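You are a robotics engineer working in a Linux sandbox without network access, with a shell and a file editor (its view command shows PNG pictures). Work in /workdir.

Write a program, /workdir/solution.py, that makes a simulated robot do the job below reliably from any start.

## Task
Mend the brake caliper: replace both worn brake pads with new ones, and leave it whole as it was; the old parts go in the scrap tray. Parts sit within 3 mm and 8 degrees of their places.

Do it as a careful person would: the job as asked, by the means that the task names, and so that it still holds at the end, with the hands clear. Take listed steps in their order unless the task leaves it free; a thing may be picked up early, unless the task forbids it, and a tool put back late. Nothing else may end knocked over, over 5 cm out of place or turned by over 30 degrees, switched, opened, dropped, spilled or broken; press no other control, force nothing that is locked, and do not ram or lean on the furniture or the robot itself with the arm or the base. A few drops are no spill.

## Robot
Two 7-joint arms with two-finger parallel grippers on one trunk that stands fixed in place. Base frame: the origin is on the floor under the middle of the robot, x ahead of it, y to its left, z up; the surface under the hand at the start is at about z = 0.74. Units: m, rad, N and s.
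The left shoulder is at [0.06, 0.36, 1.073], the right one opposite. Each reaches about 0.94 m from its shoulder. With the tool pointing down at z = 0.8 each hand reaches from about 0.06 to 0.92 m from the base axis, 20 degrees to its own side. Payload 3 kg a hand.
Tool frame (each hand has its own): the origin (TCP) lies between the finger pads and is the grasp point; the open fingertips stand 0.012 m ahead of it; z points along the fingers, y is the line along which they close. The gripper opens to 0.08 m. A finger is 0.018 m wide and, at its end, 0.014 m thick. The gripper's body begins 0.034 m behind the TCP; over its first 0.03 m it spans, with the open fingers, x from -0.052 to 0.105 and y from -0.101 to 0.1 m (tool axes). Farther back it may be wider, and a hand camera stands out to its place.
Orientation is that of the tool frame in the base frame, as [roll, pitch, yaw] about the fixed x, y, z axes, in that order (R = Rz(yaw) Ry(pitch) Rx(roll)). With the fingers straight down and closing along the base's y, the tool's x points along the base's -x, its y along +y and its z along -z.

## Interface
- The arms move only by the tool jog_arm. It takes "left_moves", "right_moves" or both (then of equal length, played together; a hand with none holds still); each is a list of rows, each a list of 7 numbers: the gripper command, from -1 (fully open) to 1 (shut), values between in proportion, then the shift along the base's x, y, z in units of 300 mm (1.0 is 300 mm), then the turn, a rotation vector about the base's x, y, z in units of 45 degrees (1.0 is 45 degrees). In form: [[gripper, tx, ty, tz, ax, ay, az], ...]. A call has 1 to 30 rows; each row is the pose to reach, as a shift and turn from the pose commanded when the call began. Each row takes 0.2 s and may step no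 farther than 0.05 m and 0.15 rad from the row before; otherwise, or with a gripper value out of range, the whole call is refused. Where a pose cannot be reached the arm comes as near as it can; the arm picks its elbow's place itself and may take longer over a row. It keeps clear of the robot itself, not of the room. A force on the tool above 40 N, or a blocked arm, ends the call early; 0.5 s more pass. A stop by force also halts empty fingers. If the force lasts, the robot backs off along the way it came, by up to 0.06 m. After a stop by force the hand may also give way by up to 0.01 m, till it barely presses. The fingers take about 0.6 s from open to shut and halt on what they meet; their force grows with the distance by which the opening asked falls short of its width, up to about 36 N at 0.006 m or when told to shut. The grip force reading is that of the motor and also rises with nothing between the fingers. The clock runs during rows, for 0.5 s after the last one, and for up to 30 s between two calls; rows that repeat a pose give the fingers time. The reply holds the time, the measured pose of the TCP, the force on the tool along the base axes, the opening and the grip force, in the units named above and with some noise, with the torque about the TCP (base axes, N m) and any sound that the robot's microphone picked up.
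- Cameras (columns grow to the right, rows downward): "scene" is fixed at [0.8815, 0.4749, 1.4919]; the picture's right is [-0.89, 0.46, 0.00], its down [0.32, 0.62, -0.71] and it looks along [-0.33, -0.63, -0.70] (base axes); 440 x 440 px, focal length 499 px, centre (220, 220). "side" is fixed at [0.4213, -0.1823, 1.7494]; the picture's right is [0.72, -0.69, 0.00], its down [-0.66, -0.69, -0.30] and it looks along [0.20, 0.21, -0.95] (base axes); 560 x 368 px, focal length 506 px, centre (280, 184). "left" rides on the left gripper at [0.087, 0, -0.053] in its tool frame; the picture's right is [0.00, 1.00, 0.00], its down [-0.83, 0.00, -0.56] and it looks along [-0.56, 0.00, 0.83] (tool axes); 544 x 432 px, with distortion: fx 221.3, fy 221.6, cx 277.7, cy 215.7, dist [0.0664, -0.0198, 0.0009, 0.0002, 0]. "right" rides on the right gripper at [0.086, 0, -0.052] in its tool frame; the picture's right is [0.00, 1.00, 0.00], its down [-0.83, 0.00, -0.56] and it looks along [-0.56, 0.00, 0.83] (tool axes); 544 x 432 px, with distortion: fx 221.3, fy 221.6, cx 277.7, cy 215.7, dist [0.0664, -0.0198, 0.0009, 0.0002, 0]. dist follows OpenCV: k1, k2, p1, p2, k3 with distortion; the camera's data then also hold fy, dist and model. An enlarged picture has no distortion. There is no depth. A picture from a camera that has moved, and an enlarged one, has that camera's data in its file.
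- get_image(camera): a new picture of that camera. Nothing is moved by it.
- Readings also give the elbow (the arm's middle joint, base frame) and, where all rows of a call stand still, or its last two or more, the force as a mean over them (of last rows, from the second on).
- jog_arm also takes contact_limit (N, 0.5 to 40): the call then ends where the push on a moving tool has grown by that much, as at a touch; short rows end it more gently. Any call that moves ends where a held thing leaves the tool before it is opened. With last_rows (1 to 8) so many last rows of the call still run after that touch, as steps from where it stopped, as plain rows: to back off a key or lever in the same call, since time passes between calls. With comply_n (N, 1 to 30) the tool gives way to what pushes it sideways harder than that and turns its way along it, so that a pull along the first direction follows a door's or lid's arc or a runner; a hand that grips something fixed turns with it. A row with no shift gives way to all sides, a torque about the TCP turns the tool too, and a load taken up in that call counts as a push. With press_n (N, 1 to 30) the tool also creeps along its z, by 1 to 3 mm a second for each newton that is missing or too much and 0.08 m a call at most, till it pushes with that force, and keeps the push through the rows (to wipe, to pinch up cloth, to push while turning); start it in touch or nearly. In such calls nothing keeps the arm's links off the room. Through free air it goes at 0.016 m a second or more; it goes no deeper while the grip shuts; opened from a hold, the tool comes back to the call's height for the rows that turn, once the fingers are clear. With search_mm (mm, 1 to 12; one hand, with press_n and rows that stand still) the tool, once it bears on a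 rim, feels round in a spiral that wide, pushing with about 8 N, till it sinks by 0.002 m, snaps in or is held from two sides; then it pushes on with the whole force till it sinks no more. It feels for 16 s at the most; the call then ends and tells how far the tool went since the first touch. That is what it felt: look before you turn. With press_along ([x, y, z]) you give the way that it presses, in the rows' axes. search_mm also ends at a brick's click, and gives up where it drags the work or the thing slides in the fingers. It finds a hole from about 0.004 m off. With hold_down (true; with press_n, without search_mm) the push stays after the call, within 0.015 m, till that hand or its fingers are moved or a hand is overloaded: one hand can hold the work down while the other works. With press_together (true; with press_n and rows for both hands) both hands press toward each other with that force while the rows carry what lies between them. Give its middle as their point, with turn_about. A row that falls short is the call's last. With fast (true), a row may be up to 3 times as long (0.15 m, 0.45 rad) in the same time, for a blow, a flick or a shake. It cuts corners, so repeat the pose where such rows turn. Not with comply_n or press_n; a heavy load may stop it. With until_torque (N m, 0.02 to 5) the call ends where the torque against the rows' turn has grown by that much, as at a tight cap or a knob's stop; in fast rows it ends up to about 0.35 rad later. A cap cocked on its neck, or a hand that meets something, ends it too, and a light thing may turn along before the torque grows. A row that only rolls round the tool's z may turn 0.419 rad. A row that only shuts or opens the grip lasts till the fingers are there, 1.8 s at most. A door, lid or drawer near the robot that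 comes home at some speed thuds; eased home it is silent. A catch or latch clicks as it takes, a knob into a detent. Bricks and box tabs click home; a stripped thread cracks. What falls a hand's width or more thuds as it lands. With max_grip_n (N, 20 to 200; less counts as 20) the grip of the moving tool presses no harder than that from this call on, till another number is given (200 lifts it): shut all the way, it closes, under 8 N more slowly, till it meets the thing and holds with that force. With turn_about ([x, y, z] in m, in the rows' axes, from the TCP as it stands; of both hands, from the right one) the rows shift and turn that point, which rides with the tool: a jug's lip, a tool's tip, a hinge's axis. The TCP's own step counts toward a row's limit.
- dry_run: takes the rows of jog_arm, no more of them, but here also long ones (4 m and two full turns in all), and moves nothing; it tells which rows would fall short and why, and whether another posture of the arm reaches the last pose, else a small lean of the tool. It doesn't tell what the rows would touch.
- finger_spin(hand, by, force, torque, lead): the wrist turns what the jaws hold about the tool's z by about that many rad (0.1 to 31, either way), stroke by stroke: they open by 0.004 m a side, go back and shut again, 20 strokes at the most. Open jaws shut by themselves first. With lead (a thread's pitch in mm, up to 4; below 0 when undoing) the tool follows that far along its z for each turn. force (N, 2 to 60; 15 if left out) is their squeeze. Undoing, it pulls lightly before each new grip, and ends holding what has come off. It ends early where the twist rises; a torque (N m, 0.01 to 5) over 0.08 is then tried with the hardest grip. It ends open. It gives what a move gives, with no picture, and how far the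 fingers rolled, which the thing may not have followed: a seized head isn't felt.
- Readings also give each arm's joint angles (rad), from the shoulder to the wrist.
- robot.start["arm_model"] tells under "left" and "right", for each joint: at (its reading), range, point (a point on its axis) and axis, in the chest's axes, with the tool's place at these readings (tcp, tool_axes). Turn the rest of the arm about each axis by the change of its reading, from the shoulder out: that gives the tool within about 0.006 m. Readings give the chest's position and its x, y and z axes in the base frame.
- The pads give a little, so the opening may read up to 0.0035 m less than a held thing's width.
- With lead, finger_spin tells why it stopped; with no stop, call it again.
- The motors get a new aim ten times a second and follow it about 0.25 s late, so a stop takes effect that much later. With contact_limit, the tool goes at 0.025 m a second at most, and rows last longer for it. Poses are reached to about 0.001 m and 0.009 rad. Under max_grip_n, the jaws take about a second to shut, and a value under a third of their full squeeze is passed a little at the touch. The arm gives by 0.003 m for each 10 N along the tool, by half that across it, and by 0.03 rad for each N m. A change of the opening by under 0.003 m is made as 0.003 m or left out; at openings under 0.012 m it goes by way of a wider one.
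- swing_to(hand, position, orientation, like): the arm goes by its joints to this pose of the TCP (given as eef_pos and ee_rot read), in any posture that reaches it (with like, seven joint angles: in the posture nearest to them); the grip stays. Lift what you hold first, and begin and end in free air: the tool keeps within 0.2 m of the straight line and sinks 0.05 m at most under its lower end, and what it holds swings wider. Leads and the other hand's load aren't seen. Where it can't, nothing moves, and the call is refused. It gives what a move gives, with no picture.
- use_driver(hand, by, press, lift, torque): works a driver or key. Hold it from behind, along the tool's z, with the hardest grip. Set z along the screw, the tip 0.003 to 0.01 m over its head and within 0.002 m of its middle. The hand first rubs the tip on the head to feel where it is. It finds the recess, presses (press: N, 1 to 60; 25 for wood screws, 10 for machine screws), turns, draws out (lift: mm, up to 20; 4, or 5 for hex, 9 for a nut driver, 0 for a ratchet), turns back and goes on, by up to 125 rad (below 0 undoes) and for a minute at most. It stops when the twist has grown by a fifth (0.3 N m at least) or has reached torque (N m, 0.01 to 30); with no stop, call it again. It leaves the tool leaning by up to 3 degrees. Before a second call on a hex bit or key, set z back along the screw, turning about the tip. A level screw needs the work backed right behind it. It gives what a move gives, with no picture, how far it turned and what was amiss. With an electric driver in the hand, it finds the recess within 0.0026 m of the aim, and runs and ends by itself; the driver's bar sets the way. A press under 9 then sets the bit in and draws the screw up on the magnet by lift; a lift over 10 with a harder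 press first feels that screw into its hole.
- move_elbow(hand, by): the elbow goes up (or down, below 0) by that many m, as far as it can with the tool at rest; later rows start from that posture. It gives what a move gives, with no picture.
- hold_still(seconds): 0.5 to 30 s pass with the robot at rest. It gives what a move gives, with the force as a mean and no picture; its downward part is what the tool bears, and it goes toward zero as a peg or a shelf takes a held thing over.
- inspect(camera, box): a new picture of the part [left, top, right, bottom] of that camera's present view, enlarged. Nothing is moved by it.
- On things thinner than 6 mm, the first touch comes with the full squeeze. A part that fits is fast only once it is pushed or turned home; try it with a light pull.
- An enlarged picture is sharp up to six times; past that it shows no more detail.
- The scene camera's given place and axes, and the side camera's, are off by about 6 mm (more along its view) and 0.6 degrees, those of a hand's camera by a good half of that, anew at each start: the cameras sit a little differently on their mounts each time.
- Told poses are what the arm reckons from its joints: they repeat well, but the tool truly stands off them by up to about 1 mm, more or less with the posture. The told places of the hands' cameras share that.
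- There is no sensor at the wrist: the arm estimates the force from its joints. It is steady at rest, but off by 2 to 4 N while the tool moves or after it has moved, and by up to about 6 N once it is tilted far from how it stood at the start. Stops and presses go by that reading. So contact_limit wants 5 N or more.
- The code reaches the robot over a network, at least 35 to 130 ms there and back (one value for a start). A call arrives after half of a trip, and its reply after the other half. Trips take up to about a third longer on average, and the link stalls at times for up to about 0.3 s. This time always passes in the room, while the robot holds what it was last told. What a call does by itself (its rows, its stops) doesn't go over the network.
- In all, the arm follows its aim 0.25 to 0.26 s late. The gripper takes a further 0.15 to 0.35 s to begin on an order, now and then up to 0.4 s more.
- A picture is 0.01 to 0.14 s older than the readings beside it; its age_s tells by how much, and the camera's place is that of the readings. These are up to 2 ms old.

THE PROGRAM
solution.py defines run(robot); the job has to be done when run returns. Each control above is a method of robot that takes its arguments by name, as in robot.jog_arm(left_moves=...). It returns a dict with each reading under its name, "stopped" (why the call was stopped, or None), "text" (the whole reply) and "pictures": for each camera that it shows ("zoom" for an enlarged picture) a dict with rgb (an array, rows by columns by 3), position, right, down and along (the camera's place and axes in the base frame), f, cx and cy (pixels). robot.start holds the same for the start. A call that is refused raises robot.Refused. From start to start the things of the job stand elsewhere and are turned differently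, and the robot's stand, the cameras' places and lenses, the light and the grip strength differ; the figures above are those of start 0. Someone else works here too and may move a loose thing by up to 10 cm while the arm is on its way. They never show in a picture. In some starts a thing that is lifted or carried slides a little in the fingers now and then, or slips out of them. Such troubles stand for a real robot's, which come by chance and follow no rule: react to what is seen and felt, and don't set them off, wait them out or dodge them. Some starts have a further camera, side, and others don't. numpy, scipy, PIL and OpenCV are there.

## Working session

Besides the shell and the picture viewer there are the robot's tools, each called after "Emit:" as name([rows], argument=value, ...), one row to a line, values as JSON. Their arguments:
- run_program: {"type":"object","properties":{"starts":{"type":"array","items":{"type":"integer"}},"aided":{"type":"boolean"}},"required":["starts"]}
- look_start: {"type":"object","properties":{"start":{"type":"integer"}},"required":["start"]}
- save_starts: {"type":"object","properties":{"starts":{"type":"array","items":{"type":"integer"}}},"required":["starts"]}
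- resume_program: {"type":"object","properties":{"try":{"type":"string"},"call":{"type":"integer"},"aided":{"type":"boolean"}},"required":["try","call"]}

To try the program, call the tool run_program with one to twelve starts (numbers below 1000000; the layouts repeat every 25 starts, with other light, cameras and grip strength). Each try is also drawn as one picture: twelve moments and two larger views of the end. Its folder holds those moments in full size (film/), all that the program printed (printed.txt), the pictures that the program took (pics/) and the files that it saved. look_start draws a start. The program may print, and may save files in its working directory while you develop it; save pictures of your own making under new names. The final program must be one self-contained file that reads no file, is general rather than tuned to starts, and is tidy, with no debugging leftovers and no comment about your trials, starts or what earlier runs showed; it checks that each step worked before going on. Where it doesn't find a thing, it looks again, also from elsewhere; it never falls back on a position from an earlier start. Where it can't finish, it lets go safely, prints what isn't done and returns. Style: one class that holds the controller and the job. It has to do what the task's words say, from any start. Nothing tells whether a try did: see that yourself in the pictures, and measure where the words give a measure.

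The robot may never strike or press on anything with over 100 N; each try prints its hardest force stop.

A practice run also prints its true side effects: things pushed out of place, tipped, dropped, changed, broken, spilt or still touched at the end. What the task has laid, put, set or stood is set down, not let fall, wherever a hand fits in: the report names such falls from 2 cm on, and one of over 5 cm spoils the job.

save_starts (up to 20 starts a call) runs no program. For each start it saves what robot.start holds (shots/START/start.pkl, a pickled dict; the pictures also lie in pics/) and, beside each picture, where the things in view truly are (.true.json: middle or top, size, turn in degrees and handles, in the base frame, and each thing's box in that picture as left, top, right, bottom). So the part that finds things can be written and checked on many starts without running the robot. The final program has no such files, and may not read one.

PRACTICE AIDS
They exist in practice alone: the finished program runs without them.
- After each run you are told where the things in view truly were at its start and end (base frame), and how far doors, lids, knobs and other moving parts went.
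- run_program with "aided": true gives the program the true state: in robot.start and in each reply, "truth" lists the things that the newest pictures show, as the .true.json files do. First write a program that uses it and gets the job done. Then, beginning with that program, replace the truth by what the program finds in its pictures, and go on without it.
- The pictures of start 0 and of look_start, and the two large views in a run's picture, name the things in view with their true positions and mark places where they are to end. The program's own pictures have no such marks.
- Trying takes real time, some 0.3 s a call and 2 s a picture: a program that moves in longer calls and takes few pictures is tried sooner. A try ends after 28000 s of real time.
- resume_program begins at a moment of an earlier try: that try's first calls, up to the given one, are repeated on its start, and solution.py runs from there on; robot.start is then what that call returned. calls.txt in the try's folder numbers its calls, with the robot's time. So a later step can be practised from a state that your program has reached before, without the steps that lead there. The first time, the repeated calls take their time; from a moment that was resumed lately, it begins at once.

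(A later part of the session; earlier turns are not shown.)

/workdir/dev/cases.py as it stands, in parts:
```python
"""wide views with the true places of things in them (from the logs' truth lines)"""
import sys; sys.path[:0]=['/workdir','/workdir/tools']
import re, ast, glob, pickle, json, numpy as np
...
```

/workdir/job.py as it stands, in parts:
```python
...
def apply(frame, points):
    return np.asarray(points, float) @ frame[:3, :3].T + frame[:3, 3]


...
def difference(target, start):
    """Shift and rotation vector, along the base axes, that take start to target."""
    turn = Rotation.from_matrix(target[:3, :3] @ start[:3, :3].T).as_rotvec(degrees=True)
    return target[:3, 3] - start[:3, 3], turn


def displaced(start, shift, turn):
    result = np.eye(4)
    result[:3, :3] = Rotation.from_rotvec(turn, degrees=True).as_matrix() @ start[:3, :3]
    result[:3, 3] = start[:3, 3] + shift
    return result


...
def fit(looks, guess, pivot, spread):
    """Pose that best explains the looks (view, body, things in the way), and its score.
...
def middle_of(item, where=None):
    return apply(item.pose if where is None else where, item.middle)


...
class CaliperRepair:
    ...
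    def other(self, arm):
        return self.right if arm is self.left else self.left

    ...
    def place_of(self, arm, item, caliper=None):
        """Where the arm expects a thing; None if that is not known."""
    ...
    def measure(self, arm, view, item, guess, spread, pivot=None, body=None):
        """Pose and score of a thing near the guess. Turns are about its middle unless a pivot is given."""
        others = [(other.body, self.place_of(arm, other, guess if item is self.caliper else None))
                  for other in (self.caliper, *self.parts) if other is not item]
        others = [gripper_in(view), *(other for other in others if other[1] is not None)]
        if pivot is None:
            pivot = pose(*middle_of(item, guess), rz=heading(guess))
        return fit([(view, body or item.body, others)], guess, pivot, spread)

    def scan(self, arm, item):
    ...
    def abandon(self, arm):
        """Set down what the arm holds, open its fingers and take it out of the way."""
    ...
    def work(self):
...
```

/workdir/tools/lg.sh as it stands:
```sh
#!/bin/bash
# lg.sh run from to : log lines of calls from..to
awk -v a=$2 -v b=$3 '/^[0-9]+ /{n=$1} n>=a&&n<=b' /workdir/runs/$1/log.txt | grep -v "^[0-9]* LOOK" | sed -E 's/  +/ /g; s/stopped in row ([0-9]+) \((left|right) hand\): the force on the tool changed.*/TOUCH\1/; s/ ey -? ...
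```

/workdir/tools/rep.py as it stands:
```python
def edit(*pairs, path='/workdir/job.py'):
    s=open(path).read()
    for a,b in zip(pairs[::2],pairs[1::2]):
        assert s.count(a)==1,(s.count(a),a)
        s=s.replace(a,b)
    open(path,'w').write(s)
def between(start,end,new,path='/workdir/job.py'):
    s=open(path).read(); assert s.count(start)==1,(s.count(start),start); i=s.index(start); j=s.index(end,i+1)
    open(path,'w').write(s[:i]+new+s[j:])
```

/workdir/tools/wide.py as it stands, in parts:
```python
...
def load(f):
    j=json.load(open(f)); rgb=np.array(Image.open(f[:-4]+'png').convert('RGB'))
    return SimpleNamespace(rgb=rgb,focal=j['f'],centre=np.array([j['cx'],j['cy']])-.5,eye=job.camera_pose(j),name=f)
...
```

```bash
cd /workdir && tools/lg.sh 026_start10 224 230 150; echo; tools/lg.sh 026_start30 285 332 130 | grep -v "approach l"
```

```text
224 attempt/shift l t 257.1 [ 575.7 240.3 838.6 0.1 -3. -179.8] F [-1. 2.4 -1.9] w 0.0 g 29 
PRINT far new pad: left the tool (emulated)
225 recover/let_go/open_to l t 259.1 [ 575.7 240.3 838.6 0.1 -3. -179.8] F [-1. 2.6 -1.9] w 30.0 g 0 
226 recover/let_go l t 260.2 [ 577.7 240.7 868.4 0.1 -2.9 -179.8] F [ 1. 1.1 -2.1] w 30.0 g 0 
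228 attempt/find/examine/travel l t 261.0 [ 578.4 239.6 848.8 -0.3 -2.7 -179.7] F [ 0.7 2. -0.7] w 30.0 g 0 
 T new brake pad (0.58, 0.251, 0.779) -77.0 61
 fit v30 best_within RACKED_PAD 0.19 [582.4 240.7 785.3 0.5 -4.5 0.7] d [ 9.1 0.4 -0.2 0.5 -7.3 0.5]
 fit v30 best_within RACKED_PAD 0.28 [578. 260.8 787.9 -42.8 15.4 -8. ] d [ 0.1 0.7 -0.1 -0.3 12.6 -8.1]
 fit v30 best_within RACKED_PAD 0.21 [572.6 227.5 788.3 41.8 7.3 -12.5] d [ -1.6 7.1 -0.1 -0.5 4.4 -12.6]
 fit v30 best_within RACKED_PAD 0.22 [581.6 238.8 785.7 -9. -0.9 -3. ] d [ 7.5 -3.4 0.3 -9.1 -3.7 -2.7]
 fit v30 best_within RACKED_PAD 0.59 [576.3 258.7 784.5 -61.5 7.3 1.8] d [ 1.2 -4.3 -0.7 -19.3 5.5 2.5]
 fit v30 best_within RACKED_PAD 0.30 [574.1 227.8 787.1 38.9 30.6 17.2] d [-7.5 4.9 -0.4 -4.4 27.6 16.9]
PRINT far new pad: there is no room for the hand
230 recover/let_go/open_to l t 269.6 [ 578.3 240. 848.8 -0.3 -2.7 -179.7] F [ 0.9 1.7 -0.9] w 30.0 g 0 

285 attempt/shift l t 339.9 [677.2 260.3 833.8 -0.1 2.5 0. ] F [ 0.9 0.6 -0.1] w 0.0 g 32 
PRINT near new pad: left the tool (emulated)
286 recover/let_go/open_to l t 341.9 [677.2 260.3 833.8 -0.1 2.5 0. ] F [0.8 0.4 0. ] w 30.0 g 0 
287 recover/let_go l t 343.7 [678.7 260.8 863.7 -0.1 2.5 0. ] F [-0.4 1.2 0.2] w 30.0 g 0 
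289 attempt/find/examine/travel l t 344.6 [678.9 259.6 849.9 0.3 2.2 -0.5] F [0.5 0.5 0.5] w 30.0 g 0 
 T new brake pad (0.68, 0.26, 0.776) -90.0 7
 fit v35 best_within RACKED_PAD 0.64 [678.5 261. 786.2 0.2 6.5 0.5] d [ 0.9 1.1 -0.1 0. 4.2 0.6]
 fit v35 best_within RACKED_PAD 0.11 [669.6 271.2 789.4 -41.6 8.3 7.9] d [-7.3 -8.5 0. 0.5 6. 8. ]
 fit v35 best_within RACKED_PAD 0.13 [670.7 253.5 789.2 41.7 -7.3 -16.7] d [ -2.8 12.8 -0.1 -0. -9.5 -16.6]
292 attempt/grasp/travel l t 347.4 [683.6 261. 841.1 0.2 6.2 0.2] F [-0.2 0.4 0.7] w 37.8 g 0 
296 attempt/grasp l t 351.5 [680.3 260.8 800.9 0.2 6.7 0.7] F [0.2 0.6 1.5] w 37.8 g 0 
297 attempt/grasp l t 352.7 [680.3 260.7 801. 0.2 6.7 0.1] F [0.2 0.4 2.1] w 19.5 g 41 
298 attempt/grasp l t 353.7 [680.3 260.7 801. 0.1 6.7 0.1] F [0.2 0.4 2.1] w 19.5 g 42 
299 attempt/withdraw/shift l t 356.1 [687.6 260.7 860.9 0.2 6.7 0.2] F [ 0.4 -0.4 -0.7] w 19.5 g 41 
300 attempt/fit_pad/slide_in/line_up/travel/shift l t 357.3 [687.3 260.8 894.3 0.2 6.7 0.2] F [ 1.1 1.9 -1. ] w 19.5 g 40 
301 attempt/fit_pad/slide_in/line_up/travel l t 359.3 [695.5 -9.6 894.1 0.2 0. -0.8] F [ 0.8 0.9 -0.9] w 19.5 g 41 
302 attempt/fit_pad/slide_in/line_up/travel l t 360.1 [695.2 -9.1 884. 0.1 -0. -0.8] F [ 1.2 0.9 -0.5] w 19.5 g 41 
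 T new brake pad (0.698, -0.01, 0.859) -91.0 0
 fit v36 measure_grip NEW_PAD 0.65 [694.9 -8.8 868.8 -0.2 0.4 -0.9] d [-0.2 -0.1 0.4 0.3 0.6 0.5]
 fit v36 line_up CALIPER 0.59 [705.1 -9. 810.1 0. -0. -0.1] d [ 0. 0.2 0.1 0. -0. -0. ]
307 attempt/fit_pad/slide_in l t 366.7 [696.1 -9.2 825.2 0.3 -0.4 0. ] F [0. 3.1 2.3] w 19.5 g 41 
308 attempt/fit_pad/shift l t 367.7 [696.1 -9.2 825.2 0.3 -0.4 0. ] F [1.1 2.2 0.3] w 19.5 g 41 
309 attempt/fit_pad/shift l t 368.6 [696.1 -9.2 825.2 0.3 -0.4 0. ] F [1.1 2.5 0.1] w 19.5 g 41 
310 attempt/fit_pad/shift l t 369.6 [696.1 -9.2 825.1 0.3 -0.4 0. ] F [-0.5 3.4 3.3] w 19.5 g 41 
311 attempt/fit_pad/leave_seated/let_go/open_to l t 371.6 [696.1 -9.3 825.5 0.3 -0.4 0. ] F [1.2 2.9 0.9] w 29.6 g 0 
312 attempt/fit_pad/leave_seated/let_go l t 373.0 [695.6 -9.3 870.4 0.3 -0.4 0. ] F [ 1.6 -0.2 -0.1] w 29.6 g 0 
 T new brake pad (0.699, -0.01, 0.8) -90.0 1
 fit v37 best_within NEW_PAD 0.53 [695.3 -9.2 811.1 -0.2 -0.7 -0.2] d [ 0.1 -0.1 1.1 -0.2 -0.7 -0.1]
 fit v37 best_within NEW_PAD 0.07 [697.3 12.9 815.5 -42. 1.5 -0.7] d [ 1.7 2. 2.6 -0. 1.5 -0.5]
 fit v37 best_within NEW_PAD 0.07 [691.4 -29.9 810.4 42.4 -2.2 -0.8] d [-3.4 -0.7 -2.4 0.4 -2.2 -0.6]
 fit v37 best_within NEW_PAD 0.62 [713.3 -8.8 811.1 0.3 -1.5 0.2] d [18.3 0.5 1.1 0.3 -1.5 0.4]
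 fit v37 best_within NEW_PAD 0.26 [691.2 17.4 808. -27.8 -23.5 -6.9] d [ -0.6 8.5 -5.7 14.2 -23.5 -6.8]
 fit v37 best_within NEW_PAD 0.17 [691. -33.6 811.6 41.3 -28.4 -0.5] d [ 0.1 -4.6 -0.4 -0.7 -28.4 -0.4]
PRINT near new pad: the near new pad is not seated
314 recover/let_go/open_to l t 383.5 [695.6 -9.4 870.3 0.3 -0.4 0. ] F [ 1.6 -0.2 0.1] w 29.6 g 0 
315 recover/let_go l t 384.5 [695.5 -9.2 900.2 0.3 -0.4 0. ] F [-0.2 1.1 -1.1] w 29.6 g 0 
317 attempt/find/examine/travel l t 385.6 [711.9 -9.1 875.1 0.3 -1.3 -0. ] F [ 0.7 0.6 -0.1] w 29.6 g 0 
 fit v38 best_within NEW_PAD 0.66 [713.4 -8.6 811. 0.4 -1.4 0.2] d [ 0.1 0.2 -0.1 0.1 0.1 0. ]
 fit v38 best_within NEW_PAD 0.18 [706.7 -1.6 813.9 -41.8 -2.5 17.6] d [ -3.7 -12.5 -0.2 -0.1 -1. 17.4]
 fit v38 best_within NEW_PAD 0.14 [706.8 -16.6 813.9 42.2 -2.1 -18.7] d [ -3.5 11.8 -0. -0.1 -0.5 -18.9]
320 attempt/grasp/travel l t 388.0 [711.9 -8.3 866.4 0.3 -1.3 -0. ] F [-0.4 1.8 -0.3] w 29.6 g 0 
324 attempt/grasp l t 392.2 [712.8 -8.5 826.9 0.5 -1.6 0.1] F [ 0.4 0.1 -0.3] w 29.6 g 0 
325 attempt/grasp l t 393.2 [712.7 -8.9 827. 0.5 -1.6 0.1] F [ 0.3 -1. -0.3] w 19.5 g 40 
326 attempt/grasp l t 394.2 [712.7 -8.9 827. 0.5 -1.6 0.1] F [ 0.2 -1.5 -0.2] w 19.5 g 41 
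327 attempt/withdraw/shift l t 396.6 [711.4 -8.8 886.5 0.5 -1.5 0.1] F [ 0.7 0.8 -0.4] w 19.5 g 41 
328 attempt/fit_pad/slide_in/line_up/travel l t 397.4 [694.8 -9.3 885.3 0.1 -0.2 -0.2] F [ 0.7 2. -0.7] w 19.5 g 41 
 T new brake pad (0.693, -0.01, 0.859) 90.0 1
 fit v39 measure_grip NEW_PAD 0.60 [695.4 -8.8 868.6 -0.9 1.2 -0.5] d [-1. -0.1 0.8 0.9 1.1 0.5]
 fit v39 line_up CALIPER 0.57 [705. -9.1 810.3 0. -0. -0.1] d [-0.1 0.1 0.3 0. -0. 0. ]
PRINT near new pad: the hand falls short of its aim
331 recover/withdraw/shift l t 399.7 [694.6 -8.7 889.6 0.7 -1.2 0.3] F [-0.1 1.5 -1.3] w 19.5 g 41 
332 attempt/fit_pad/slide_in/line_up/travel l t 400.5 [694.4 -8.4 883.7 1.3 -1.2 -0.2] F [-0.4 2.2 4.4] w 19.5 g 41 
```

```bash
cd /workdir && cat > /tmp/e.py <<'E'
import sys; sys.path[:0]=['/workdir/tools']
from rep import *
edit('''        return fit([(view, body or item.body, others)], guess, pivot, spread)
''','''        found, score = fit([(view, body or item.body, others)], guess, pivot, spread)
        twins = [other for other in self.pads if item in self.pads and other is not item and other.pose is not None]
        return found, score * all(norm(middle_of(other) - middle_of(item, found)) > 8 for other in twins)
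''')
E
python /tmp/e.py; cat > dev/drops.py <<'E'
"""dev: emulate a slip-out at a random moment of each chosen carry; go on even if the job gives a part up"""
import numpy as np, time
from numpy.linalg import inv, norm
D=[7,10,8,22,18,12,10,16,12,9]
def make(only, stop=10, lo=1.5, attempts=5, window=None):
  def tweak(J, spy):
    rng=np.random.default_rng(time.time_ns()%2**32); J.ATTEMPTS=attempts
    class T(J.CaliperRepair):
        k=-1; left_t=None; tell=None
        def carry(s, arm, part, deliver):
            s.k+=1; s.left_t=rng.uniform(*(window or (lo,D[s.k]))) if s.k in only else None; s.note=''; s.errs=[]
            if s.k>=stop or getattr(part,'gone',0): return
            J.print=lambda *a:(spy.say('PRINT',*a),s.errs.append(str(a[0]).split(': ',1)[1].replace(part.name,'').replace('the ','')[:26]))
            n=spy.n
            try: super().carry(arm,part,deliver); res='ok'
            except RuntimeError:
                res='FAIL'; part.gone=1; part.seated=False; part.pose=None
                try: s.abandon(s.active)
                except Exception as e: res+=str(e)[:30]
            e=[x for i,x in enumerate(s.errs) if x not in s.errs[:i] and 'emul' not in x]
            if s.note or e: print(res,s.k,part.name.split()[-2:][part.name.endswith('pad')-1],f'[{n}-{spy.n}]',s.note,*(['|','; '.join(e)] if e else []))
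        def move(s, arm, target, step=40, hold=0, **o):
            if s.left_t is None or not arm.held or arm.opening>0: return super().move(arm,target,step,hold,**o)
            sh,tu=J.difference(target,arm.aim); n=max(1,int(np.ceil(max(norm(sh)/step,norm(tu)/7.5)))); dur=.2*n+.6
            if s.left_t>dur: s.left_t-=dur; return super().move(arm,target,step,hold,**o)
            f=s.left_t/dur; s.left_t=None; a0=arm.aim; part=arm.held
            if super().move(arm,J.displaced(a0,sh*f,tu*f),step,0,**o): return True
            g=f if 'contact_limit' in o else min(1,f+3/n)
            at=J.apply(inv(arm.caliper),J.middle_of(part,s.place_of(arm,part)))
            arm.held=None; arm.opening=min(80,arm.held_width+10)
            super().move(arm,J.displaced(a0,sh*g,tu*g),step,2); arm.opening=0; super().move(arm,arm.aim); arm.held=part
            spy.say('SLIP',part.name); s.tell=(part,at,arm.caliper); s.note=f'at {at.round().astype(int)}'
            raise RuntimeError('left the tool (emulated)')
        def look(s,arm,*a):
            v=super().look(arm,*a)
            if s.tell:
                part,at,C=s.tell; name=part.name if part not in s.pads else part.name.split()[1]+' brake pad'
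                c=[(J.apply(inv(C),np.array(t['centre'])*1000),t) for t in spy.truth if t['name']==name and 'centre' in t]
                known=[J.apply(inv(C),J.middle_of(p)) for p in s.pads if p is not part and p.pose is not None]+([np.array([-27,269,-34])] if s.k==5 else [])
                c=[x for x in c if all(norm(x[0]-q)>9 for q in known)]
                if c:
                    p,t=min(c,key=lambda x:norm(x[0]-at)); s.note+=f' -> {p.round().astype(int)} y{t["yaw"]+90:.0f} t{t["tilt"]}'; s.tell=None
            return v
    T(spy).work()
  return tweak
E
cat > solution.py <<'E'
import sys; sys.path[:0]=['/workdir/dev']
import importlib, wrap, drops; importlib.reload(wrap); importlib.reload(drops)
def run(robot): wrap.run(robot, drops.make(range(10), attempts=4))
E
```

```text
(no output)
```

Emit:
run_program(starts=[0,1,3,4,5,6,7,9], aided=true)

```text
start 0: the program ran to its end; ended at 788 s after 553 calls; force stops 0; side effects: none; picture: runs/027_start0/film.png
truly, at the start (base frame, m): new brake pad middle [0.629, 0.209, 0.776], turned -90.0 degrees; new brake pad middle [0.629, 0.141, 0.776], turned -90.0 degrees; dust cover middle [0.655, -0.06, 0.828], turned -90.0 degrees; scrap tray top [0.645, -0.325, 0.744], turned -90.0 degrees; scrap tray middle [0.645, -0.325, 0.754], turned -90.0 degrees
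truly, at the end (base frame, m): new brake pad middle [0.635, 0.01, 0.77], turned -102.0 degrees; new brake pad middle [0.661, -0.059, 0.8], turned 90.0 degrees; dust cover middle [0.655, -0.06, 0.828], turned -90.0 degrees; worn brake pad middle [0.64, -0.359, 0.746], turned -90.0 degrees; worn brake pad middle [0.661, -0.172, 0.768], turned 90.0 degrees; scrap tray top [0.645, -0.325, 0.744], turned -90.0 degrees; black plug middle [0.527, -0.635, 0.746], turned -180.0 degrees; blue plug middle [0.459, -0.65, 0.746], turned -180.0 degrees; scrap tray middle [0.645, -0.325, 0.754], turned -90.0 degrees; yellow plug middle [0.597, -0.645, 0.746], turned -180.0 degrees
ok 0 cover [20-51] at [-185 -370  -40] -> [-185 -370  -46] y0 t0
ok 1 pin [51-97] at [-70   0  32] -> [-91   5 -62] y2 t93
ok 2 spring [97-147] at [-184 -280  -51] -> [-183 -270  -64] y-1 t0
ok 3 worn [147-201] at [-11   0  38] -> [ -9  -1 -10] y0 t0
FAIL 4 worn [201-257] at [  7 -48  57] -> [   6 -113  -42] y180 t0 | there is no room for hand
ok 5 new [257-336] at [ 9  0 36] -> [ 7  0 -9] y180 t2
FAIL 6 new [336-411] at [-17 123  58] -> [-20  70 -39] y-12 t40 |  is nowhere to be seen; there is no room for hand
ok 7 spring [411-458] at [-185 -281  -24] -> [-185 -281  -64] y0 t0
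ok 8 pin [458-507] at [-180 -178   36] -> [-139 -114  -65] y-31 t86
ok 9 cover [507-551] at [ 0 -1 49] -> [ 0 -1 19] y0 t0

start 1: the program ran to its end; ended at 679 s after 585 calls; force stops 1, the hardest at 40 N; side effects: none; picture: runs/027_start1/film.png
truly, at the start (base frame, m): new brake pad middle [0.729, 0.259, 0.776], turned -90.0 degrees; new brake pad middle [0.729, 0.191, 0.776], turned -90.0 degrees; dust cover middle [0.755, -0.01, 0.828], turned -90.0 degrees; scrap tray top [0.745, -0.275, 0.744], turned -90.0 degrees
truly, at the end (base frame, m): new brake pad middle [0.748, -0.01, 0.8], turned -90.0 degrees; new brake pad middle [0.551, -0.101, 0.744], turned 90.0 degrees; pad spring middle [0.754, -0.01, 0.816], turned -90.0 degrees; pad pin middle [0.69, -0.047, 0.745], turned -174.0 degrees; dust cover middle [0.715, -0.121, 0.758], turned -49.0 degrees; worn brake pad middle [0.746, -0.31, 0.746], turned -90.0 degrees; worn brake pad middle [0.764, -0.01, 0.8], turned 90.0 degrees; scrap tray top [0.745, -0.275, 0.744], turned -90.0 degrees; blue plug middle [0.559, -0.6, 0.746], turned -180.0 degrees; black plug middle [0.627, -0.585, 0.746], turned -180.0 degrees; scrap tray middle [0.745, -0.275, 0.754], turned -90.0 degrees; yellow plug middle [0.697, -0.595, 0.746], turned -180.0 degrees
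ok 0 cover [20-66] at [-184 -368   50] -> [-184 -371  -52] y0 t0
ok 2 spring [90-137] at [-185 -280  -21] -> [-185 -281  -64] y0 t0
ok 3 worn [137-185] at [  -2 -299  -44] -> [ -10 -301  -64] y0 t90
FAIL 4 worn [185-240]  | there is no room for hand
FAIL 5 new [240-352] at [-24 185  57] -> [ 34 181 -66] y-9 t90 |  is nowhere to be seen; stopped in row 14 (left ha; stopped in row 1 (left han
ok 6 new [352-439] at [-28 269   2] -> [ 20 270 -63] y-4 t106 | stopped in row 1 (left han; stopped in row 14 (left ha
ok 7 spring [439-495] at [-3  1 17] -> [ 1 -1  6] y-1 t0
FAILstopped in row 2 (left hand):  8 pin [495-529] at [-72   1   9] -> [-71 -39 -65] y-87 t86 | there is no room for hand
FAIL 9 cover [529-585] at [-109 -218   51] -> [ -40 -112  -52] y41 t180 | stopped in row 4 (left han; there is no room for hand

start 3: the program ran to its end; ended at 959 s after 637 calls; force stops 0; side effects: none; picture: runs/027_start3/film.png
truly, at the start (base frame, m): new brake pad middle [0.579, 0.209, 0.776], turned -90.0 degrees; new brake pad middle [0.579, 0.141, 0.776], turned -90.0 degrees; dust cover middle [0.605, -0.06, 0.828], turned -90.0 degrees; scrap tray top [0.595, -0.325, 0.744], turned -90.0 degrees; scrap tray middle [0.595, -0.325, 0.754], turned -90.0 degrees; leaflet middle [0.909, -0.002, 0.873], turned -92.0 degrees
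truly, at the end (base frame, m): new brake pad middle [0.455, 0.031, 0.744], turned -89.0 degrees; new brake pad middle [0.592, -0.06, 0.823], turned 90.0 degrees; pad spring middle [0.436, -0.15, 0.746], turned -90.0 degrees; pad pin middle [0.538, -0.058, 0.771], turned -86.0 degrees; dust cover middle [0.53, -0.187, 0.758], turned 80.0 degrees; worn brake pad middle [0.59, -0.359, 0.746], turned -90.0 degrees; worn brake pad middle [0.593, -0.289, 0.746], turned 89.0 degrees; scrap tray top [0.595, -0.325, 0.744], turned -90.0 degrees; scrap tray middle [0.595, -0.325, 0.754], turned -90.0 degrees; black plug middle [0.477, -0.635, 0.746], turned -180.0 degrees; blue plug middle [0.409, -0.65, 0.746], turned -180.0 degrees; yellow plug middle [0.547, -0.645, 0.746], turned -180.0 degrees
ok 0 cover [21-52] at [-185 -370  -42] -> [-185 -370  -46] y0 t0
FAIL 1 pin [52-91] at [-47  -1   9] -> [-67   2 -39] y4 t180 | there is no room for hand
ok 2 spring [91-148] at [ -71 -107   39] -> [-103 -155  -64] y0 t0
ok 3 worn [148-192] at [ -31 -300  -68] -> [ -15 -299  -64] y-1 t90
ok 4 worn [192-232] at [ -22 -230  -60] -> [ -12 -229  -64] y179 t90
FAIL 5 new [232-437] at [10  0 50] -> [-13   0  14] y180 t52 |  does not go in
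FAIL 6 new [437-519] at [-174   47  108] -> [-125   11  -65] y146 t90 | hand falls short of its ai;  does not show in other ha
FAIL 7 spring [519-600] at [-2  0 33] -> [ 8  0 10] y0 t52 | something lies under ;  catches on a pad
FAIL 9 cover [600-637] at [ -61 -120   50] -> [ -75 -127  -52] y170 t180 | there is no room for hand

start 4: the program ran to its end; ended at 1550 s after 773 calls; force stops 1, the hardest at 40 N; side effects: worn pad was dropped, not set down; picture: runs/027_start4/film.png
truly, at the start (base frame, m): new brake pad middle [0.579, 0.209, 0.776], turned -90.0 degrees; new brake pad middle [0.579, 0.141, 0.776], turned -90.0 degrees; dust cover middle [0.605, -0.06, 0.828], turned -90.0 degrees; scrap tray top [0.595, -0.325, 0.744], turned -90.0 degrees; leaflet middle [0.833, 0.021, 0.873], turned -86.0 degrees; scrap tray middle [0.595, -0.325, 0.754], turned -90.0 degrees
truly, at the end (base frame, m): new brake pad middle [0.599, -0.06, 0.8], turned -90.0 degrees; new brake pad middle [0.459, 0.029, 0.744], turned -90.0 degrees; pad spring middle [0.426, -0.339, 0.746], turned -90.0 degrees; pad pin middle [0.599, -0.06, 0.819], turned -90.0 degrees; dust cover middle [0.53, -0.214, 0.771], turned -79.0 degrees; worn brake pad middle [0.585, -0.175, 0.762], turned 175.0 degrees; worn brake pad middle [0.594, -0.292, 0.746], turned 90.0 degrees; scrap tray top [0.595, -0.325, 0.744], turned -90.0 degrees; scrap tray middle [0.595, -0.325, 0.754], turned -90.0 degrees; black plug middle [0.477, -0.635, 0.746], turned -180.0 degrees; blue plug middle [0.409, -0.65, 0.746], turned -180.0 degrees; yellow plug middle [0.547, -0.645, 0.746], turned -180.0 degrees
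ok 0 cover [20-65] at [-185 -370   22] -> [-186 -370  -52] y0 t0
ok 1 pin [65-113] at [-186 -190  -40] -> [-185 -189  -65] y0 t86
ok 2 spring [113-190]  | stopped in row 1 (right ha
FAIL 3 worn [190-368] at [-14 -30  93] -> [ -21 -115  -48] y265 t90 |  is nowhere to be seen
ok 4 worn [368-411] at [ -20 -232  -58] -> [ -12 -232  -64] y180 t90
FAIL 5 new [411-495] at [-15 149  58] -> [  5 159 -58] y86 t72 | hand falls short of its ai
ok 6 new [495-545] at [-9  0 42] -> [ -7   1 -10] y0 t2
FAIL 7 spring [545-631] at [-184 -280   24] -> [-184 -279  -64] y0 t0 |  lies rolled over; fingers met something abov
ok 8 pin [631-673] at [-186 -190  -32] -> [-186 -189  -65] y1 t86
FAIL 9 cover [673-773] at [ -84 -166   51] -> [ -76 -154  -39] y11 t28 |  is nowhere to be seen; there is no room for hand

start 5: the program ran to its end; ended at 572 s after 477 calls; force stops 1, the hardest at 40 N; side effects: none; picture: runs/027_start5/film.png
truly, at the start (base frame, m): new brake pad middle [0.679, 0.259, 0.776], turned -90.0 degrees; new brake pad middle [0.679, 0.191, 0.776], turned -90.0 degrees; dust cover middle [0.705, -0.01, 0.828], turned -90.0 degrees; scrap tray top [0.695, -0.275, 0.744], turned -90.0 degrees; scrap tray middle [0.695, -0.275, 0.754], turned -90.0 degrees
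truly, at the end (base frame, m): new brake pad middle [0.699, -0.01, 0.8], turned -90.0 degrees; new brake pad middle [0.707, 0.147, 0.752], turned -24.0 degrees; pad spring middle [0.706, -0.009, 0.816], turned -90.0 degrees; pad pin middle [0.698, -0.01, 0.819], turned -91.0 degrees; dust cover middle [0.783, -0.137, 0.758], turned 125.0 degrees; worn brake pad middle [0.689, -0.31, 0.746], turned -90.0 degrees; worn brake pad middle [0.555, -0.1, 0.742], turned 90.0 degrees; scrap tray top [0.695, -0.275, 0.744], turned -90.0 degrees; blue plug middle [0.509, -0.6, 0.746], turned -180.0 degrees; black plug middle [0.577, -0.585, 0.746], turned -180.0 degrees; scrap tray middle [0.695, -0.275, 0.754], turned -90.0 degrees; yellow plug middle [0.647, -0.595, 0.746], turned -180.0 degrees
FAIL 0 cover [20-52] at [ -6 -11  51] -> [  78 -128  -52] y215 t0 | there is no room for hand
ok 1 pin [52-100] at [-185 -190  -51] -> [-184 -184  -65] y10 t86
ok 2 spring [100-147] at [-185 -280   14] -> [-186 -281  -64] y0 t0
FAIL 4 worn [185-236] at [ -33 -230  -73] -> [  19 -264   70] y180 t90 |  does not show in fingers
FAIL 5 new [236-322] at [-17 157  58] -> [  2 157 -58] y66 t77 | stopped in row 1 (left han; hand falls short of its ai
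ok 6 new [322-381] at [-8  0 36] -> [ -7   1 -10] y0 t2 | hand falls short of its ai
ok 7 spring [381-440] at [-4  0 20] -> [3 1 6] y1 t0
ok 8 pin [440-475] at [-30   1   9] -> [-81   0   9] y-3 t91

start 6: the program ran to its end; ended at 443 s after 392 calls; force stops 0; side effects: pressed on yard gate with the arm or base; picture: runs/027_start6/film.png
truly, at the start (base frame, m): new brake pad middle [0.579, 0.259, 0.776], turned -90.0 degrees; new brake pad middle [0.579, 0.191, 0.776], turned -90.0 degrees; dust cover middle [0.605, -0.01, 0.828], turned -90.0 degrees; scrap tray top [0.595, -0.275, 0.744], turned -90.0 degrees; scrap tray middle [0.595, -0.275, 0.754], turned -90.0 degrees; leaflet middle [0.841, -0.075, 0.873], turned -84.0 degrees
truly, at the end (base frame, m): new brake pad middle [0.579, 0.259, 0.776], turned -90.0 degrees; new brake pad middle [0.396, -0.1, 0.744], turned 90.0 degrees; pad spring middle [0.419, -0.29, 0.746], turned -90.0 degrees; pad pin middle [0.419, -0.2, 0.744], turned -86.0 degrees; dust cover middle [0.42, -0.386, 0.758], turned -90.0 degrees; worn brake pad middle [0.592, -0.309, 0.746], turned -90.0 degrees; worn brake pad middle [0.614, -0.01, 0.8], turned 90.0 degrees; scrap tray top [0.595, -0.275, 0.744], turned -90.0 degrees; scrap tray middle [0.595, -0.275, 0.754], turned -90.0 degrees; black plug middle [0.477, -0.585, 0.746], turned -180.0 degrees; blue plug middle [0.409, -0.6, 0.746], turned -180.0 degrees; yellow plug middle [0.547, -0.595, 0.746], turned -180.0 degrees
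ok 0 cover [20-70] at [-185 -371  -44] -> [-187 -358  -51] y-14 t0 | stopped in row 5 (right ha
ok 1 pin [70-121] at [-185 -190  -50] -> [-183 -186  -65] y1 t86
ok 3 worn [144-193] at [ -24 -299  -61] -> [ -12 -299  -63] y0 t90
FAIL 4 worn [193-250]  | there is no room for hand
FAIL 5 new [250-355] at [-12 130  57] -> [  2 149 -64] y81 t86 | stopped in row 14 (left ha; hand falls short of its ai
FAILstopped in row 3 (left hand):  6 new [355-365]  | stopped in row 2 (left han
FAILstopped in row 4 (left hand):  7 spring [365-374]  | stopped in row 2 (left han; stopped in row 3 (left han
FAILstopped in row 4 (left hand):  8 pin [374-383]  | stopped in row 3 (left han; stopped in row 2 (left han
FAILstopped in row 4 (left hand):  9 cover [383-392]  | stopped in row 2 (left han

start 7: the program ran to its end; ended at 766 s after 637 calls; force stops 3, the hardest at 40 N; side effects: none; picture: runs/027_start7/film.png
truly, at the start (base frame, m): new brake pad middle [0.629, 0.359, 0.776], turned -90.0 degrees; new brake pad middle [0.629, 0.291, 0.776], turned -90.0 degrees; dust cover middle [0.655, 0.09, 0.828], turned -90.0 degrees; scrap tray top [0.645, -0.175, 0.744], turned -90.0 degrees; scrap tray middle [0.645, -0.175, 0.754], turned -90.0 degrees; leaflet middle [0.916, 0.025, 0.873], turned -102.0 degrees
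truly, at the end (base frame, m): new brake pad middle [0.649, 0.09, 0.8], turned -90.0 degrees; new brake pad middle [0.458, 0.18, 0.744], turned 90.0 degrees; pad spring middle [0.632, 0.126, 0.816], turned -91.0 degrees; pad pin middle [0.578, 0.269, 0.745], turned 1.0 degrees; dust cover middle [0.484, 0.18, 0.763], turned -90.0 degrees; worn brake pad middle [0.64, -0.209, 0.746], turned -90.0 degrees; worn brake pad middle [0.664, 0.09, 0.8], turned 90.0 degrees; scrap tray top [0.645, -0.175, 0.744], turned -90.0 degrees; black plug middle [0.527, -0.485, 0.746], turned -180.0 degrees; blue plug middle [0.459, -0.5, 0.746], turned -180.0 degrees; scrap tray middle [0.645, -0.175, 0.754], turned -90.0 degrees; yellow plug middle [0.597, -0.495, 0.746], turned -180.0 degrees
ok 0 cover [20-48] at [-185  370   14] -> [-185  370  -51] y0 t0
ok 1 pin [48-81] at [-185  190  -59] -> [-184  189  -56] y-1 t86
ok 2 spring [81-133] at [-185  281  -57] -> [-182  270  -64] y0 t0 | stopped in row 1 (left han
ok 3 worn [133-228] at [ -28 -299  -65] -> [ -16 -299  -64] y0 t90 | stopped in row 6 (right ha; stopped in row 5 (right ha
FAIL 4 worn [228-283]  | there is no room for hand
FAIL 5 new [283-339] at [10 -1 45] -> [ 6  0 52] y180 t1 | hand falls short of its ai
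ok 6 new [339-426] at [ 18 194   7] -> [ 31 193 -66] y-6 t90 | stopped in row 4 (left han
FAIL 7 spring [426-502] at [-34  53  39] -> [-23  35   6] y0 t0 | fingers met something abov; there is no room for hand
FAIL 8 pin [502-561] at [-173  168   37] -> [-77 179 -65] y91 t86 | fingers met something abov
FAIL 9 cover [561-637] at [-1 -1 42] -> [ 0  0 20] y-1 t1 |  did not snap on

start 9: the program ran to its end; ended at 611 s after 504 calls; force stops 0; side effects: worn pad was dropped, not set down; picture: runs/027_start9/film.png
truly, at the start (base frame, m): new brake pad middle [0.679, 0.259, 0.776], turned -90.0 degrees; new brake pad middle [0.679, 0.191, 0.776], turned -90.0 degrees; dust cover middle [0.705, -0.01, 0.828], turned -90.0 degrees; scrap tray top [0.695, -0.275, 0.744], turned -90.0 degrees; scrap tray middle [0.695, -0.275, 0.754], turned -90.0 degrees
truly, at the end (base frame, m): new brake pad middle [0.699, -0.009, 0.8], turned -90.0 degrees; new brake pad middle [0.711, -0.009, 0.8], turned 90.0 degrees; pad pin middle [0.523, -0.202, 0.745], turned -89.0 degrees; dust cover middle [0.705, -0.01, 0.828], turned -90.0 degrees; worn brake pad middle [0.701, -0.31, 0.746], turned -91.0 degrees; worn brake pad middle [0.662, -0.251, 0.746], turned 90.0 degrees; scrap tray top [0.695, -0.275, 0.744], turned -90.0 degrees; blue plug middle [0.509, -0.6, 0.746], turned -180.0 degrees; black plug middle [0.577, -0.585, 0.746], turned -180.0 degrees; scrap tray middle [0.695, -0.275, 0.754], turned -90.0 degrees; yellow plug middle [0.647, -0.595, 0.746], turned -180.0 degrees
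ok 0 cover [20-51] at [-185 -370  -42] -> [-186 -370  -45] y1 t0
ok 1 pin [51-98] at [-185 -190   -9] -> [-176 -190  -65] y0 t86
ok 2 spring [98-130] at [-186 -280  -60] -> [-185 -280  -52] y0 t0
ok 3 worn [130-171] at [   0 -300  -46] -> [  -4 -300  -64] y-1 t90
ok 4 worn [171-204] at [   6 -249   45] -> [ -43 -241  -64] y180 t90
ok 5 new [204-274] at [-25 203   9] -> [-24 198 -28] y-3 t23
ok 6 new [274-328] at [-9  0 20] -> [ -7   0 -10] y0 t1
ok 7 spring [328-388] at [ 0  1 18] -> [0 0 6] y0 t0
FAIL 8 pin [388-451] at [-86  -9  38] -> [-71   2 -61] y-7 t96 | hand falls short of its ai
ok 9 cover [451-502] at [ 0 -1 50] -> [ 0  1 19] y0 t0 | hand falls short of its ai
```

```bash
cd /workdir && for f in runs/*/log.txt; do r=$(echo $f | cut -d/ -f2); grep -E "^[0-9]+ .*held thing left" $f | sed -E 's/  +/ /g' | awk -v r=$r '{print r,$1,$2,$4,$5}' ; done | cut -c1-110; ls runs | sed 's/.*start//' | sort -n | uniq -c | awk '{printf "%s:%s ",$2,$1}'; echo; tools/lg.sh 027_start7 226 244 200 | head -30
```

```text
021_start1 249 recover/shift t 293.0
021_start7 318 recover/shift t 352.0
022_start6 26 pick/withdraw/shift t 26.9
025_start8 76 attempt/set_aside/travel t 80.5
025_start8 243 attempt/withdraw/shift t 264.7
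026_start8 35 attempt/set_aside/travel t 38.4
026_start8 276 attempt/fit_pad/slide_in/line_up/travel t 307.3
027_start6 43 recover/withdraw/shift t 46.3
027_start7 161 attempt/withdraw/shift t 176.6
027_start7 176 attempt/withdraw/shift t 191.2
027_start7 358 attempt/fit_pad/slide_in/line_up/travel t 375.3
0:16 1:5 2:4 3:7 4:3 5:8 6:4 7:6 8:4 9:4 10:6 11:3 25:3 29:1 30:1 31:1 33:1 35:1 
226 attempt/find/examine/travel r t 250.6 [ 627. -210.2 853.6 0. 33. -179.7] F [0. 0.4 1.4] w 30.0 g 0 
227 attempt/find/examine/travel r t 251.8 [ 627.3 -209.5 794.6 0.1 33. -179.6] F [-0.1 -0.2 1.6] w 30.0 g 0 
 fit v25 best_within WORN_PAD 0.59 [ 629.4 -211.1 745.5 -0.2 -89.1 0.5] d [-2.1 -1.7 0.3 -0. 1.8 -0.1]
 fit v25 best_within WORN_PAD 0.04 [ 637.5 -193.8 744.9 157.9 -88.4 179. ] d [ 9.1 6.4 0.3 -0. -0.8 18.5]
 fit v25 best_within WORN_PAD 0.08 [ 623.6 -230.9 744.9 -64.4 -89.3 102.6] d [-4.9 1.5 -0.1 0. 0.9 -4.2]
229 dry_run right hand would fall short: row 2 (row 2: joint 7 at its end (1 is at the shoulder); short by 0.047 m and 1.449 rad; another posture of the arm reach
230 dry_run right hand would fall short: row 2 (row 2: joint 7 at its end (1 is at the shoulder); short by 0.044 m and 1.344 rad; another posture of the arm reach
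231 dry_run right hand would fall short: row 2 (row 2: joint 7 at its end (1 is at the shoulder); short by 0.049 m and 1.501 rad; another posture of the arm reach
232 dry_run right hand would fall short: row 2 (row 2: joint 7 at its end (1 is at the shoulder); short by 0.041 m and 1.257 rad; another posture of the arm reach
233 dry_run right hand would fall short: row 2 (row 2: joint 2, 7 at its end (1 is at the shoulder); short by 0.051 m and 1.571 rad; another posture of the arm re
234 dry_run right hand would fall short: row 2 (row 2: joint 7 at its end (1 is at the shoulder); short by 0.037 m and 1.134 rad; another posture of the arm reach
235 dry_run right hand would fall short: row 2 (row 2: joint 2, 7 at its end (1 is at the shoulder); short by 0.052 m and 1.623 rad; no clear posture reaches the 
236 dry_run right hand would fall short: row 2 (row 2: joint 2, 7 at its end (1 is at the shoulder); short by 0.054 m and 1.658 rad; no clear posture reaches the 
237 dry_run right hand would fall short: row 2 (row 2: joint 2, 7 at its end (1 is at the shoulder); short by 0.056 m and 1.693 rad; no clear posture reaches the 
238 dry_run right hand would fall short: row 2 (row 2: joint 2, 7 at its end (1 is at the shoulder); short by 0.058 m and 1.745 rad; no clear posture reaches the 
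239 dry_run right hand would fall short: row 2 (row 2: joint 2, 7 at its end (1 is at the shoulder); short by 0.059 m and 1.78 rad; no clear posture reaches the l
PRINT far worn pad: there is no room for the hand
240 recover/let_go/open_to r t 255.1 [ 627.3 -209.7 794.5 0.1 32.9 -179.6] F [-0.7 -0.6 1.1] w 30.0 g 0 
241 recover/let_go r t 256.0 [ 611. -209.8 819.5 0.1 32.9 -179.7] F [-1.2 1.4 -0.7] w 30.0 g 0 
242 dry_run right hand would fall short: row 2 (row 2: joint 7 at its end (1 is at the shoulder); short by 0.047 m and 1.431 rad; another posture of the arm reach
243 dry_run right hand would fall short: row 2 (row 2: joint 7 at its end (1 is at the shoulder); short by 0.044 m and 1.344 rad; another posture of the arm reach
244 dry_run right hand would fall short: row 2 (row 2: joint 2, 7 at its end (1 is at the shoulder); short by 0.049 m and 1.484 rad; another posture of the arm re
```

```bash
cd /workdir && awk '/SLIP far new/{f=1} f' runs/027_start6/log.txt | grep -v "LOOK\|scan \|^ *T \|best_within" | sed -E 's/  +/ /g; s/attempt\///' | cut -c1-210 | sed -n '7,42p'
```

```text
303 find/travel l t 305.1 [557.9 95.2 929.3 -0.1 -0.2 0.1] F [0.5 0.6 1.7] w 30.0 g 0 ey 0.30 
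307 find/examine/travel l t 320.8 [608.8 150.1 853.3 0.1 28.4 80.7] F [-1.4 0. 0.9] w 30.0 g 0 ey 0.33 
308 find/examine/travel l t 321.9 [609. 149.9 796.7 0.1 28.4 80.6] F [-0.9 1.4 0.7] w 30.0 g 0 ey 0.32 
311 grasp/travel l t 324.3 [606.7 145.8 789.1 0. 28.8 81. ] F [-1.2 0.4 1.5] w 58.0 g 0 ey 0.32 
312 grasp/approach l t 325.1 [606. 138.8 777.3 0. 28.8 81.1] F [-0.7 1.3 0.9] w 58.0 g 0 ey 0.32 
313 grasp/approach l t 325.9 [605.3 136.3 773.8 0. 28.8 81. ] F [-0.7 1. 1.1] w 58.0 g 0 ey 0.32 
314 grasp/approach l t 326.6 [604.8 134.6 769.6 0. 28.8 81. ] F [-0.2 0.6 0.4] w 58.0 g 0 ey 0.32 
315 grasp l t 328.2 [603.5 126.1 755. 0. 28.8 80.6] F [-0.4 2.6 5.6] w 58.0 g 0 ey 0.31 
316 grasp l t 329.9 [603.1 126. 755. 0. 28.8 80.5] F [-1.1 0.8 4.8] w 43.2 g 40 ey 0.31 
317 grasp l t 330.9 [603.2 125.9 755. 0. 28.8 80.5] F [-1. 0.8 4.8] w 43.2 g 40 ey 0.32 
318 withdraw/shift l t 333.2 [603.7 125.9 814.3 -0. 28.7 80.5] F [-0.3 1.4 -1.8] w 43.2 g 40 ey 0.32 
319 hand_over/travel/shift l t 335.2 [603.5 126.5 919.6 0.1 28.7 80.6] F [-1.2 0.3 -1.7] w 43.2 g 40 ey 0.32 
320 hand_over/travel l t 338.2 [529.5 57.7 919.3 0.4 -0.2 -4.4] F [ 0.4 -0.3 -0.5] w 43.2 g 40 ey 0.29 
321 hand_over/travel l t 341.4 [455.6 -9.1 920. -0.1 -45.1 -89.9] F [-1.2 2.5 -0.5] w 43.2 g 40 ey 0.42 
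 fit v30 measure_grip NEW_PAD 0.76 [456. -21. 939.8 0.2 12. -89.5] d [ 0.3 0.3 -0.3 -0.6 -0.8 0.3]
324 hand_over/travel r t 344.9 [ 454.9 -33.4 1001.4 -0.1 -11.8 90.6] F [-0.8 -0.6 1.2] w 37.1 g 0 ey -0.35 
327 hand_over/grasp/travel r t 346.4 [453.3 -31.6 993.7 -0.2 -11.9 90.5] F [-0.7 0.4 -0.5] w 37.1 g 0 ey -0.34 
328 hand_over/grasp/approach r t 347.2 [453.7 -29.4 980.5 -0.1 -11.9 90.4] F [0.5 1.2 0.9] w 37.1 g 0 ey -0.33 
329 hand_over/grasp/approach r t 347.9 [452.5 -27.8 975.6 -0.1 -11.9 90.4] F [0. 0.4 2.2] w 37.1 g 0 ey -0.32 
330 hand_over/grasp/approach r t 348.7 [453.6 -27. 972.6 -0.2 -12.4 89.9] F [0.2 0.1 0.9] w 37.1 g 0 ey -0.32 
331 hand_over/grasp r t 350.6 [453.9 -23.5 958. 0. -12. 90.2] F [ 1.8 -0.8 2.2] w 37.1 g 0 ey -0.29 stopped in row 5 (right hand): the force on the tool changed by as much as was asked (hand on the other arm); 
332 hand_over/grasp r t 351.8 [453.8 -23.8 958.2 -0.1 -12. 90.1] F [ 3.7 -0.1 0.7] w 19.2 g 40 ey -0.29 
333 hand_over/grasp r t 352.7 [453.8 -23.8 958.2 -0.1 -12. 90.1] F [ 3.8 -0.2 0.6] w 19.2 g 40 ey -0.29 
334 hand_over/let_go/open_to l t 354.5 [455.3 -8.7 917.8 -0.1 -45.2 -89.9] F [-1.8 1.5 -0.6] w 60.2 g 0 ey 0.42 
335 hand_over/let_go l t 356.1 [455.8 33.7 960.2 0. -45.2 -89.9] F [-1. 1.2 -0.2] w 60.2 g 0 ey 0.45 
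336 hand_over/use/stand_by/travel/shift l t 357.8 [ 455.5 33.2 1037.8 -0.1 -45.1 -89.9] F [-0.9 1.2 -0.9] w 60.2 g 0 ey 0.46 
337 hand_over/use/stand_by/travel l t 362.8 [ 450.4 358.7 1033.9 -1. -1.4 -2.5] F [-0.9 0. 0.1] w 60.2 g 0 ey 0.48 the left forearm leant on something, up to 73 N | hardest press of base, trunk or arm so far: 7
PRINT far new pad: stopped in row 14 (left hand): the arm was blocked (forearm on something outside); the commanded pose is now the measured one
338 recover/withdraw/shift r t 363.6 [453.2 -23.9 957.5 -0. -12. 90.2] F [-0.2 0.7 0.1] w 19.2 g 40 ey -0.29 hardest press of base, trunk or arm so far: 73 N
339 use/stand_by/travel l t 364.3 [ 450.1 370.4 1040. 0.1 -0.2 -0.1] F [ 0. -0.4 0. ] w 60.2 g 0 ey 0.49 the left forearm leant on something, up to 15 N | hardest press of base, trunk or arm so far: 73 N
340 fit_pad/slide_in/line_up/travel r t 367.5 [613.4 -10.5 898.5 0.1 -0.2 0.2] F [-1.7 0.3 -0.2] w 19.2 g 40 ey -0.11 the left forearm leant on something, up to 17 N | hardest press of base, trunk or arm so far
341 fit_pad/slide_in/line_up/travel r t 368.3 [613.7 -10.5 888.8 0. -0.1 0.1] F [-1.9 -0.1 0.1] w 19.2 g 40 ey -0.10 the left forearm leant on something, up to 14 N | hardest press of base, trunk or arm so far:
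 fit v32 measure_grip NEW_PAD 0.64 [612.1 -10.7 867.6 -0. -0.1 180. ] d [ 1.2 -0.6 2.2 0.1 0.2 0.1]
 fit v32 line_up CALIPER 0.59 [604.5 -9.6 810. -0. -0. 0. ] d [ 0.5 -0. 0.6 0. -0. -0. ]
343 fit_pad/slide_in/approach r t 369.4 [615.8 -10. 887.5 0. -0.1 0.1] F [-2.6 -1.4 13. ] w 19.2 g 40 ey -0.10 the left forearm leant on something, up to 13 N | hardest press of base, trunk or arm so far: 73 N
PRINT far new pad: the hand falls short of its aim
```

```bash
cd /workdir && python - <<'E'
import pickle
s=pickle.load(open('shots/0/start.pkl','rb'))
m=s['arm_model']
import numpy as np
for k in ('left','right'):
    print(k, m[k].keys() if isinstance(m[k],dict) else type(m[k]))
print(m['left'])
E
```

```text
left dict_keys(['at', 'range', 'point', 'axis', 'slides', 'tcp', 'tool_axes'])
right dict_keys(['at', 'range', 'point', 'axis', 'slides', 'tcp', 'tool_axes'])
{'at': [0.25307, -0.17488, 0.09023, 2.29563, 0.01868, 1.02154, 0.33231], 'range': [[-2.86234, 2.86234], [-1.72788, 1.72788], [-2.86234, 2.86234], [0.10472, 3.03687], [-2.86234, 2.86234], [-0.57596, 3.12414], [-3.64774, 2.07694]], 'point': [[0.06, 0.36, 0.0], [0.06, 0.36, 0.0], [0.0068, 0.3738, 0.3112], [0.0832, 0.3463, 0.3255], [0.4329, 0.224, 0.1949], [0.4329, 0.224, 0.1949], [0.5159, 0.1954, 0.0878]], 'axis': [[0.0, 0.0, -1.0], [0.2505, 0.9681, 0.0], [0.1685, -0.0436, -0.9847], [0.3353, 0.942, 0.0157], [-0.8056, 0.278, 0.5232], [0.3261, 0.9453, -0.0003], [0.0013, -0.0002, 1.0]], 'slides': [False, False, False, False, False, False, False], 'tcp': [0.5158, 0.1954, -0.0122], 'tool_axes': [[-1.0, -0.0001, 0.0013], [-0.0001, 1.0, 0.0002], [-0.0013, 0.0002, -1.0]]}
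```

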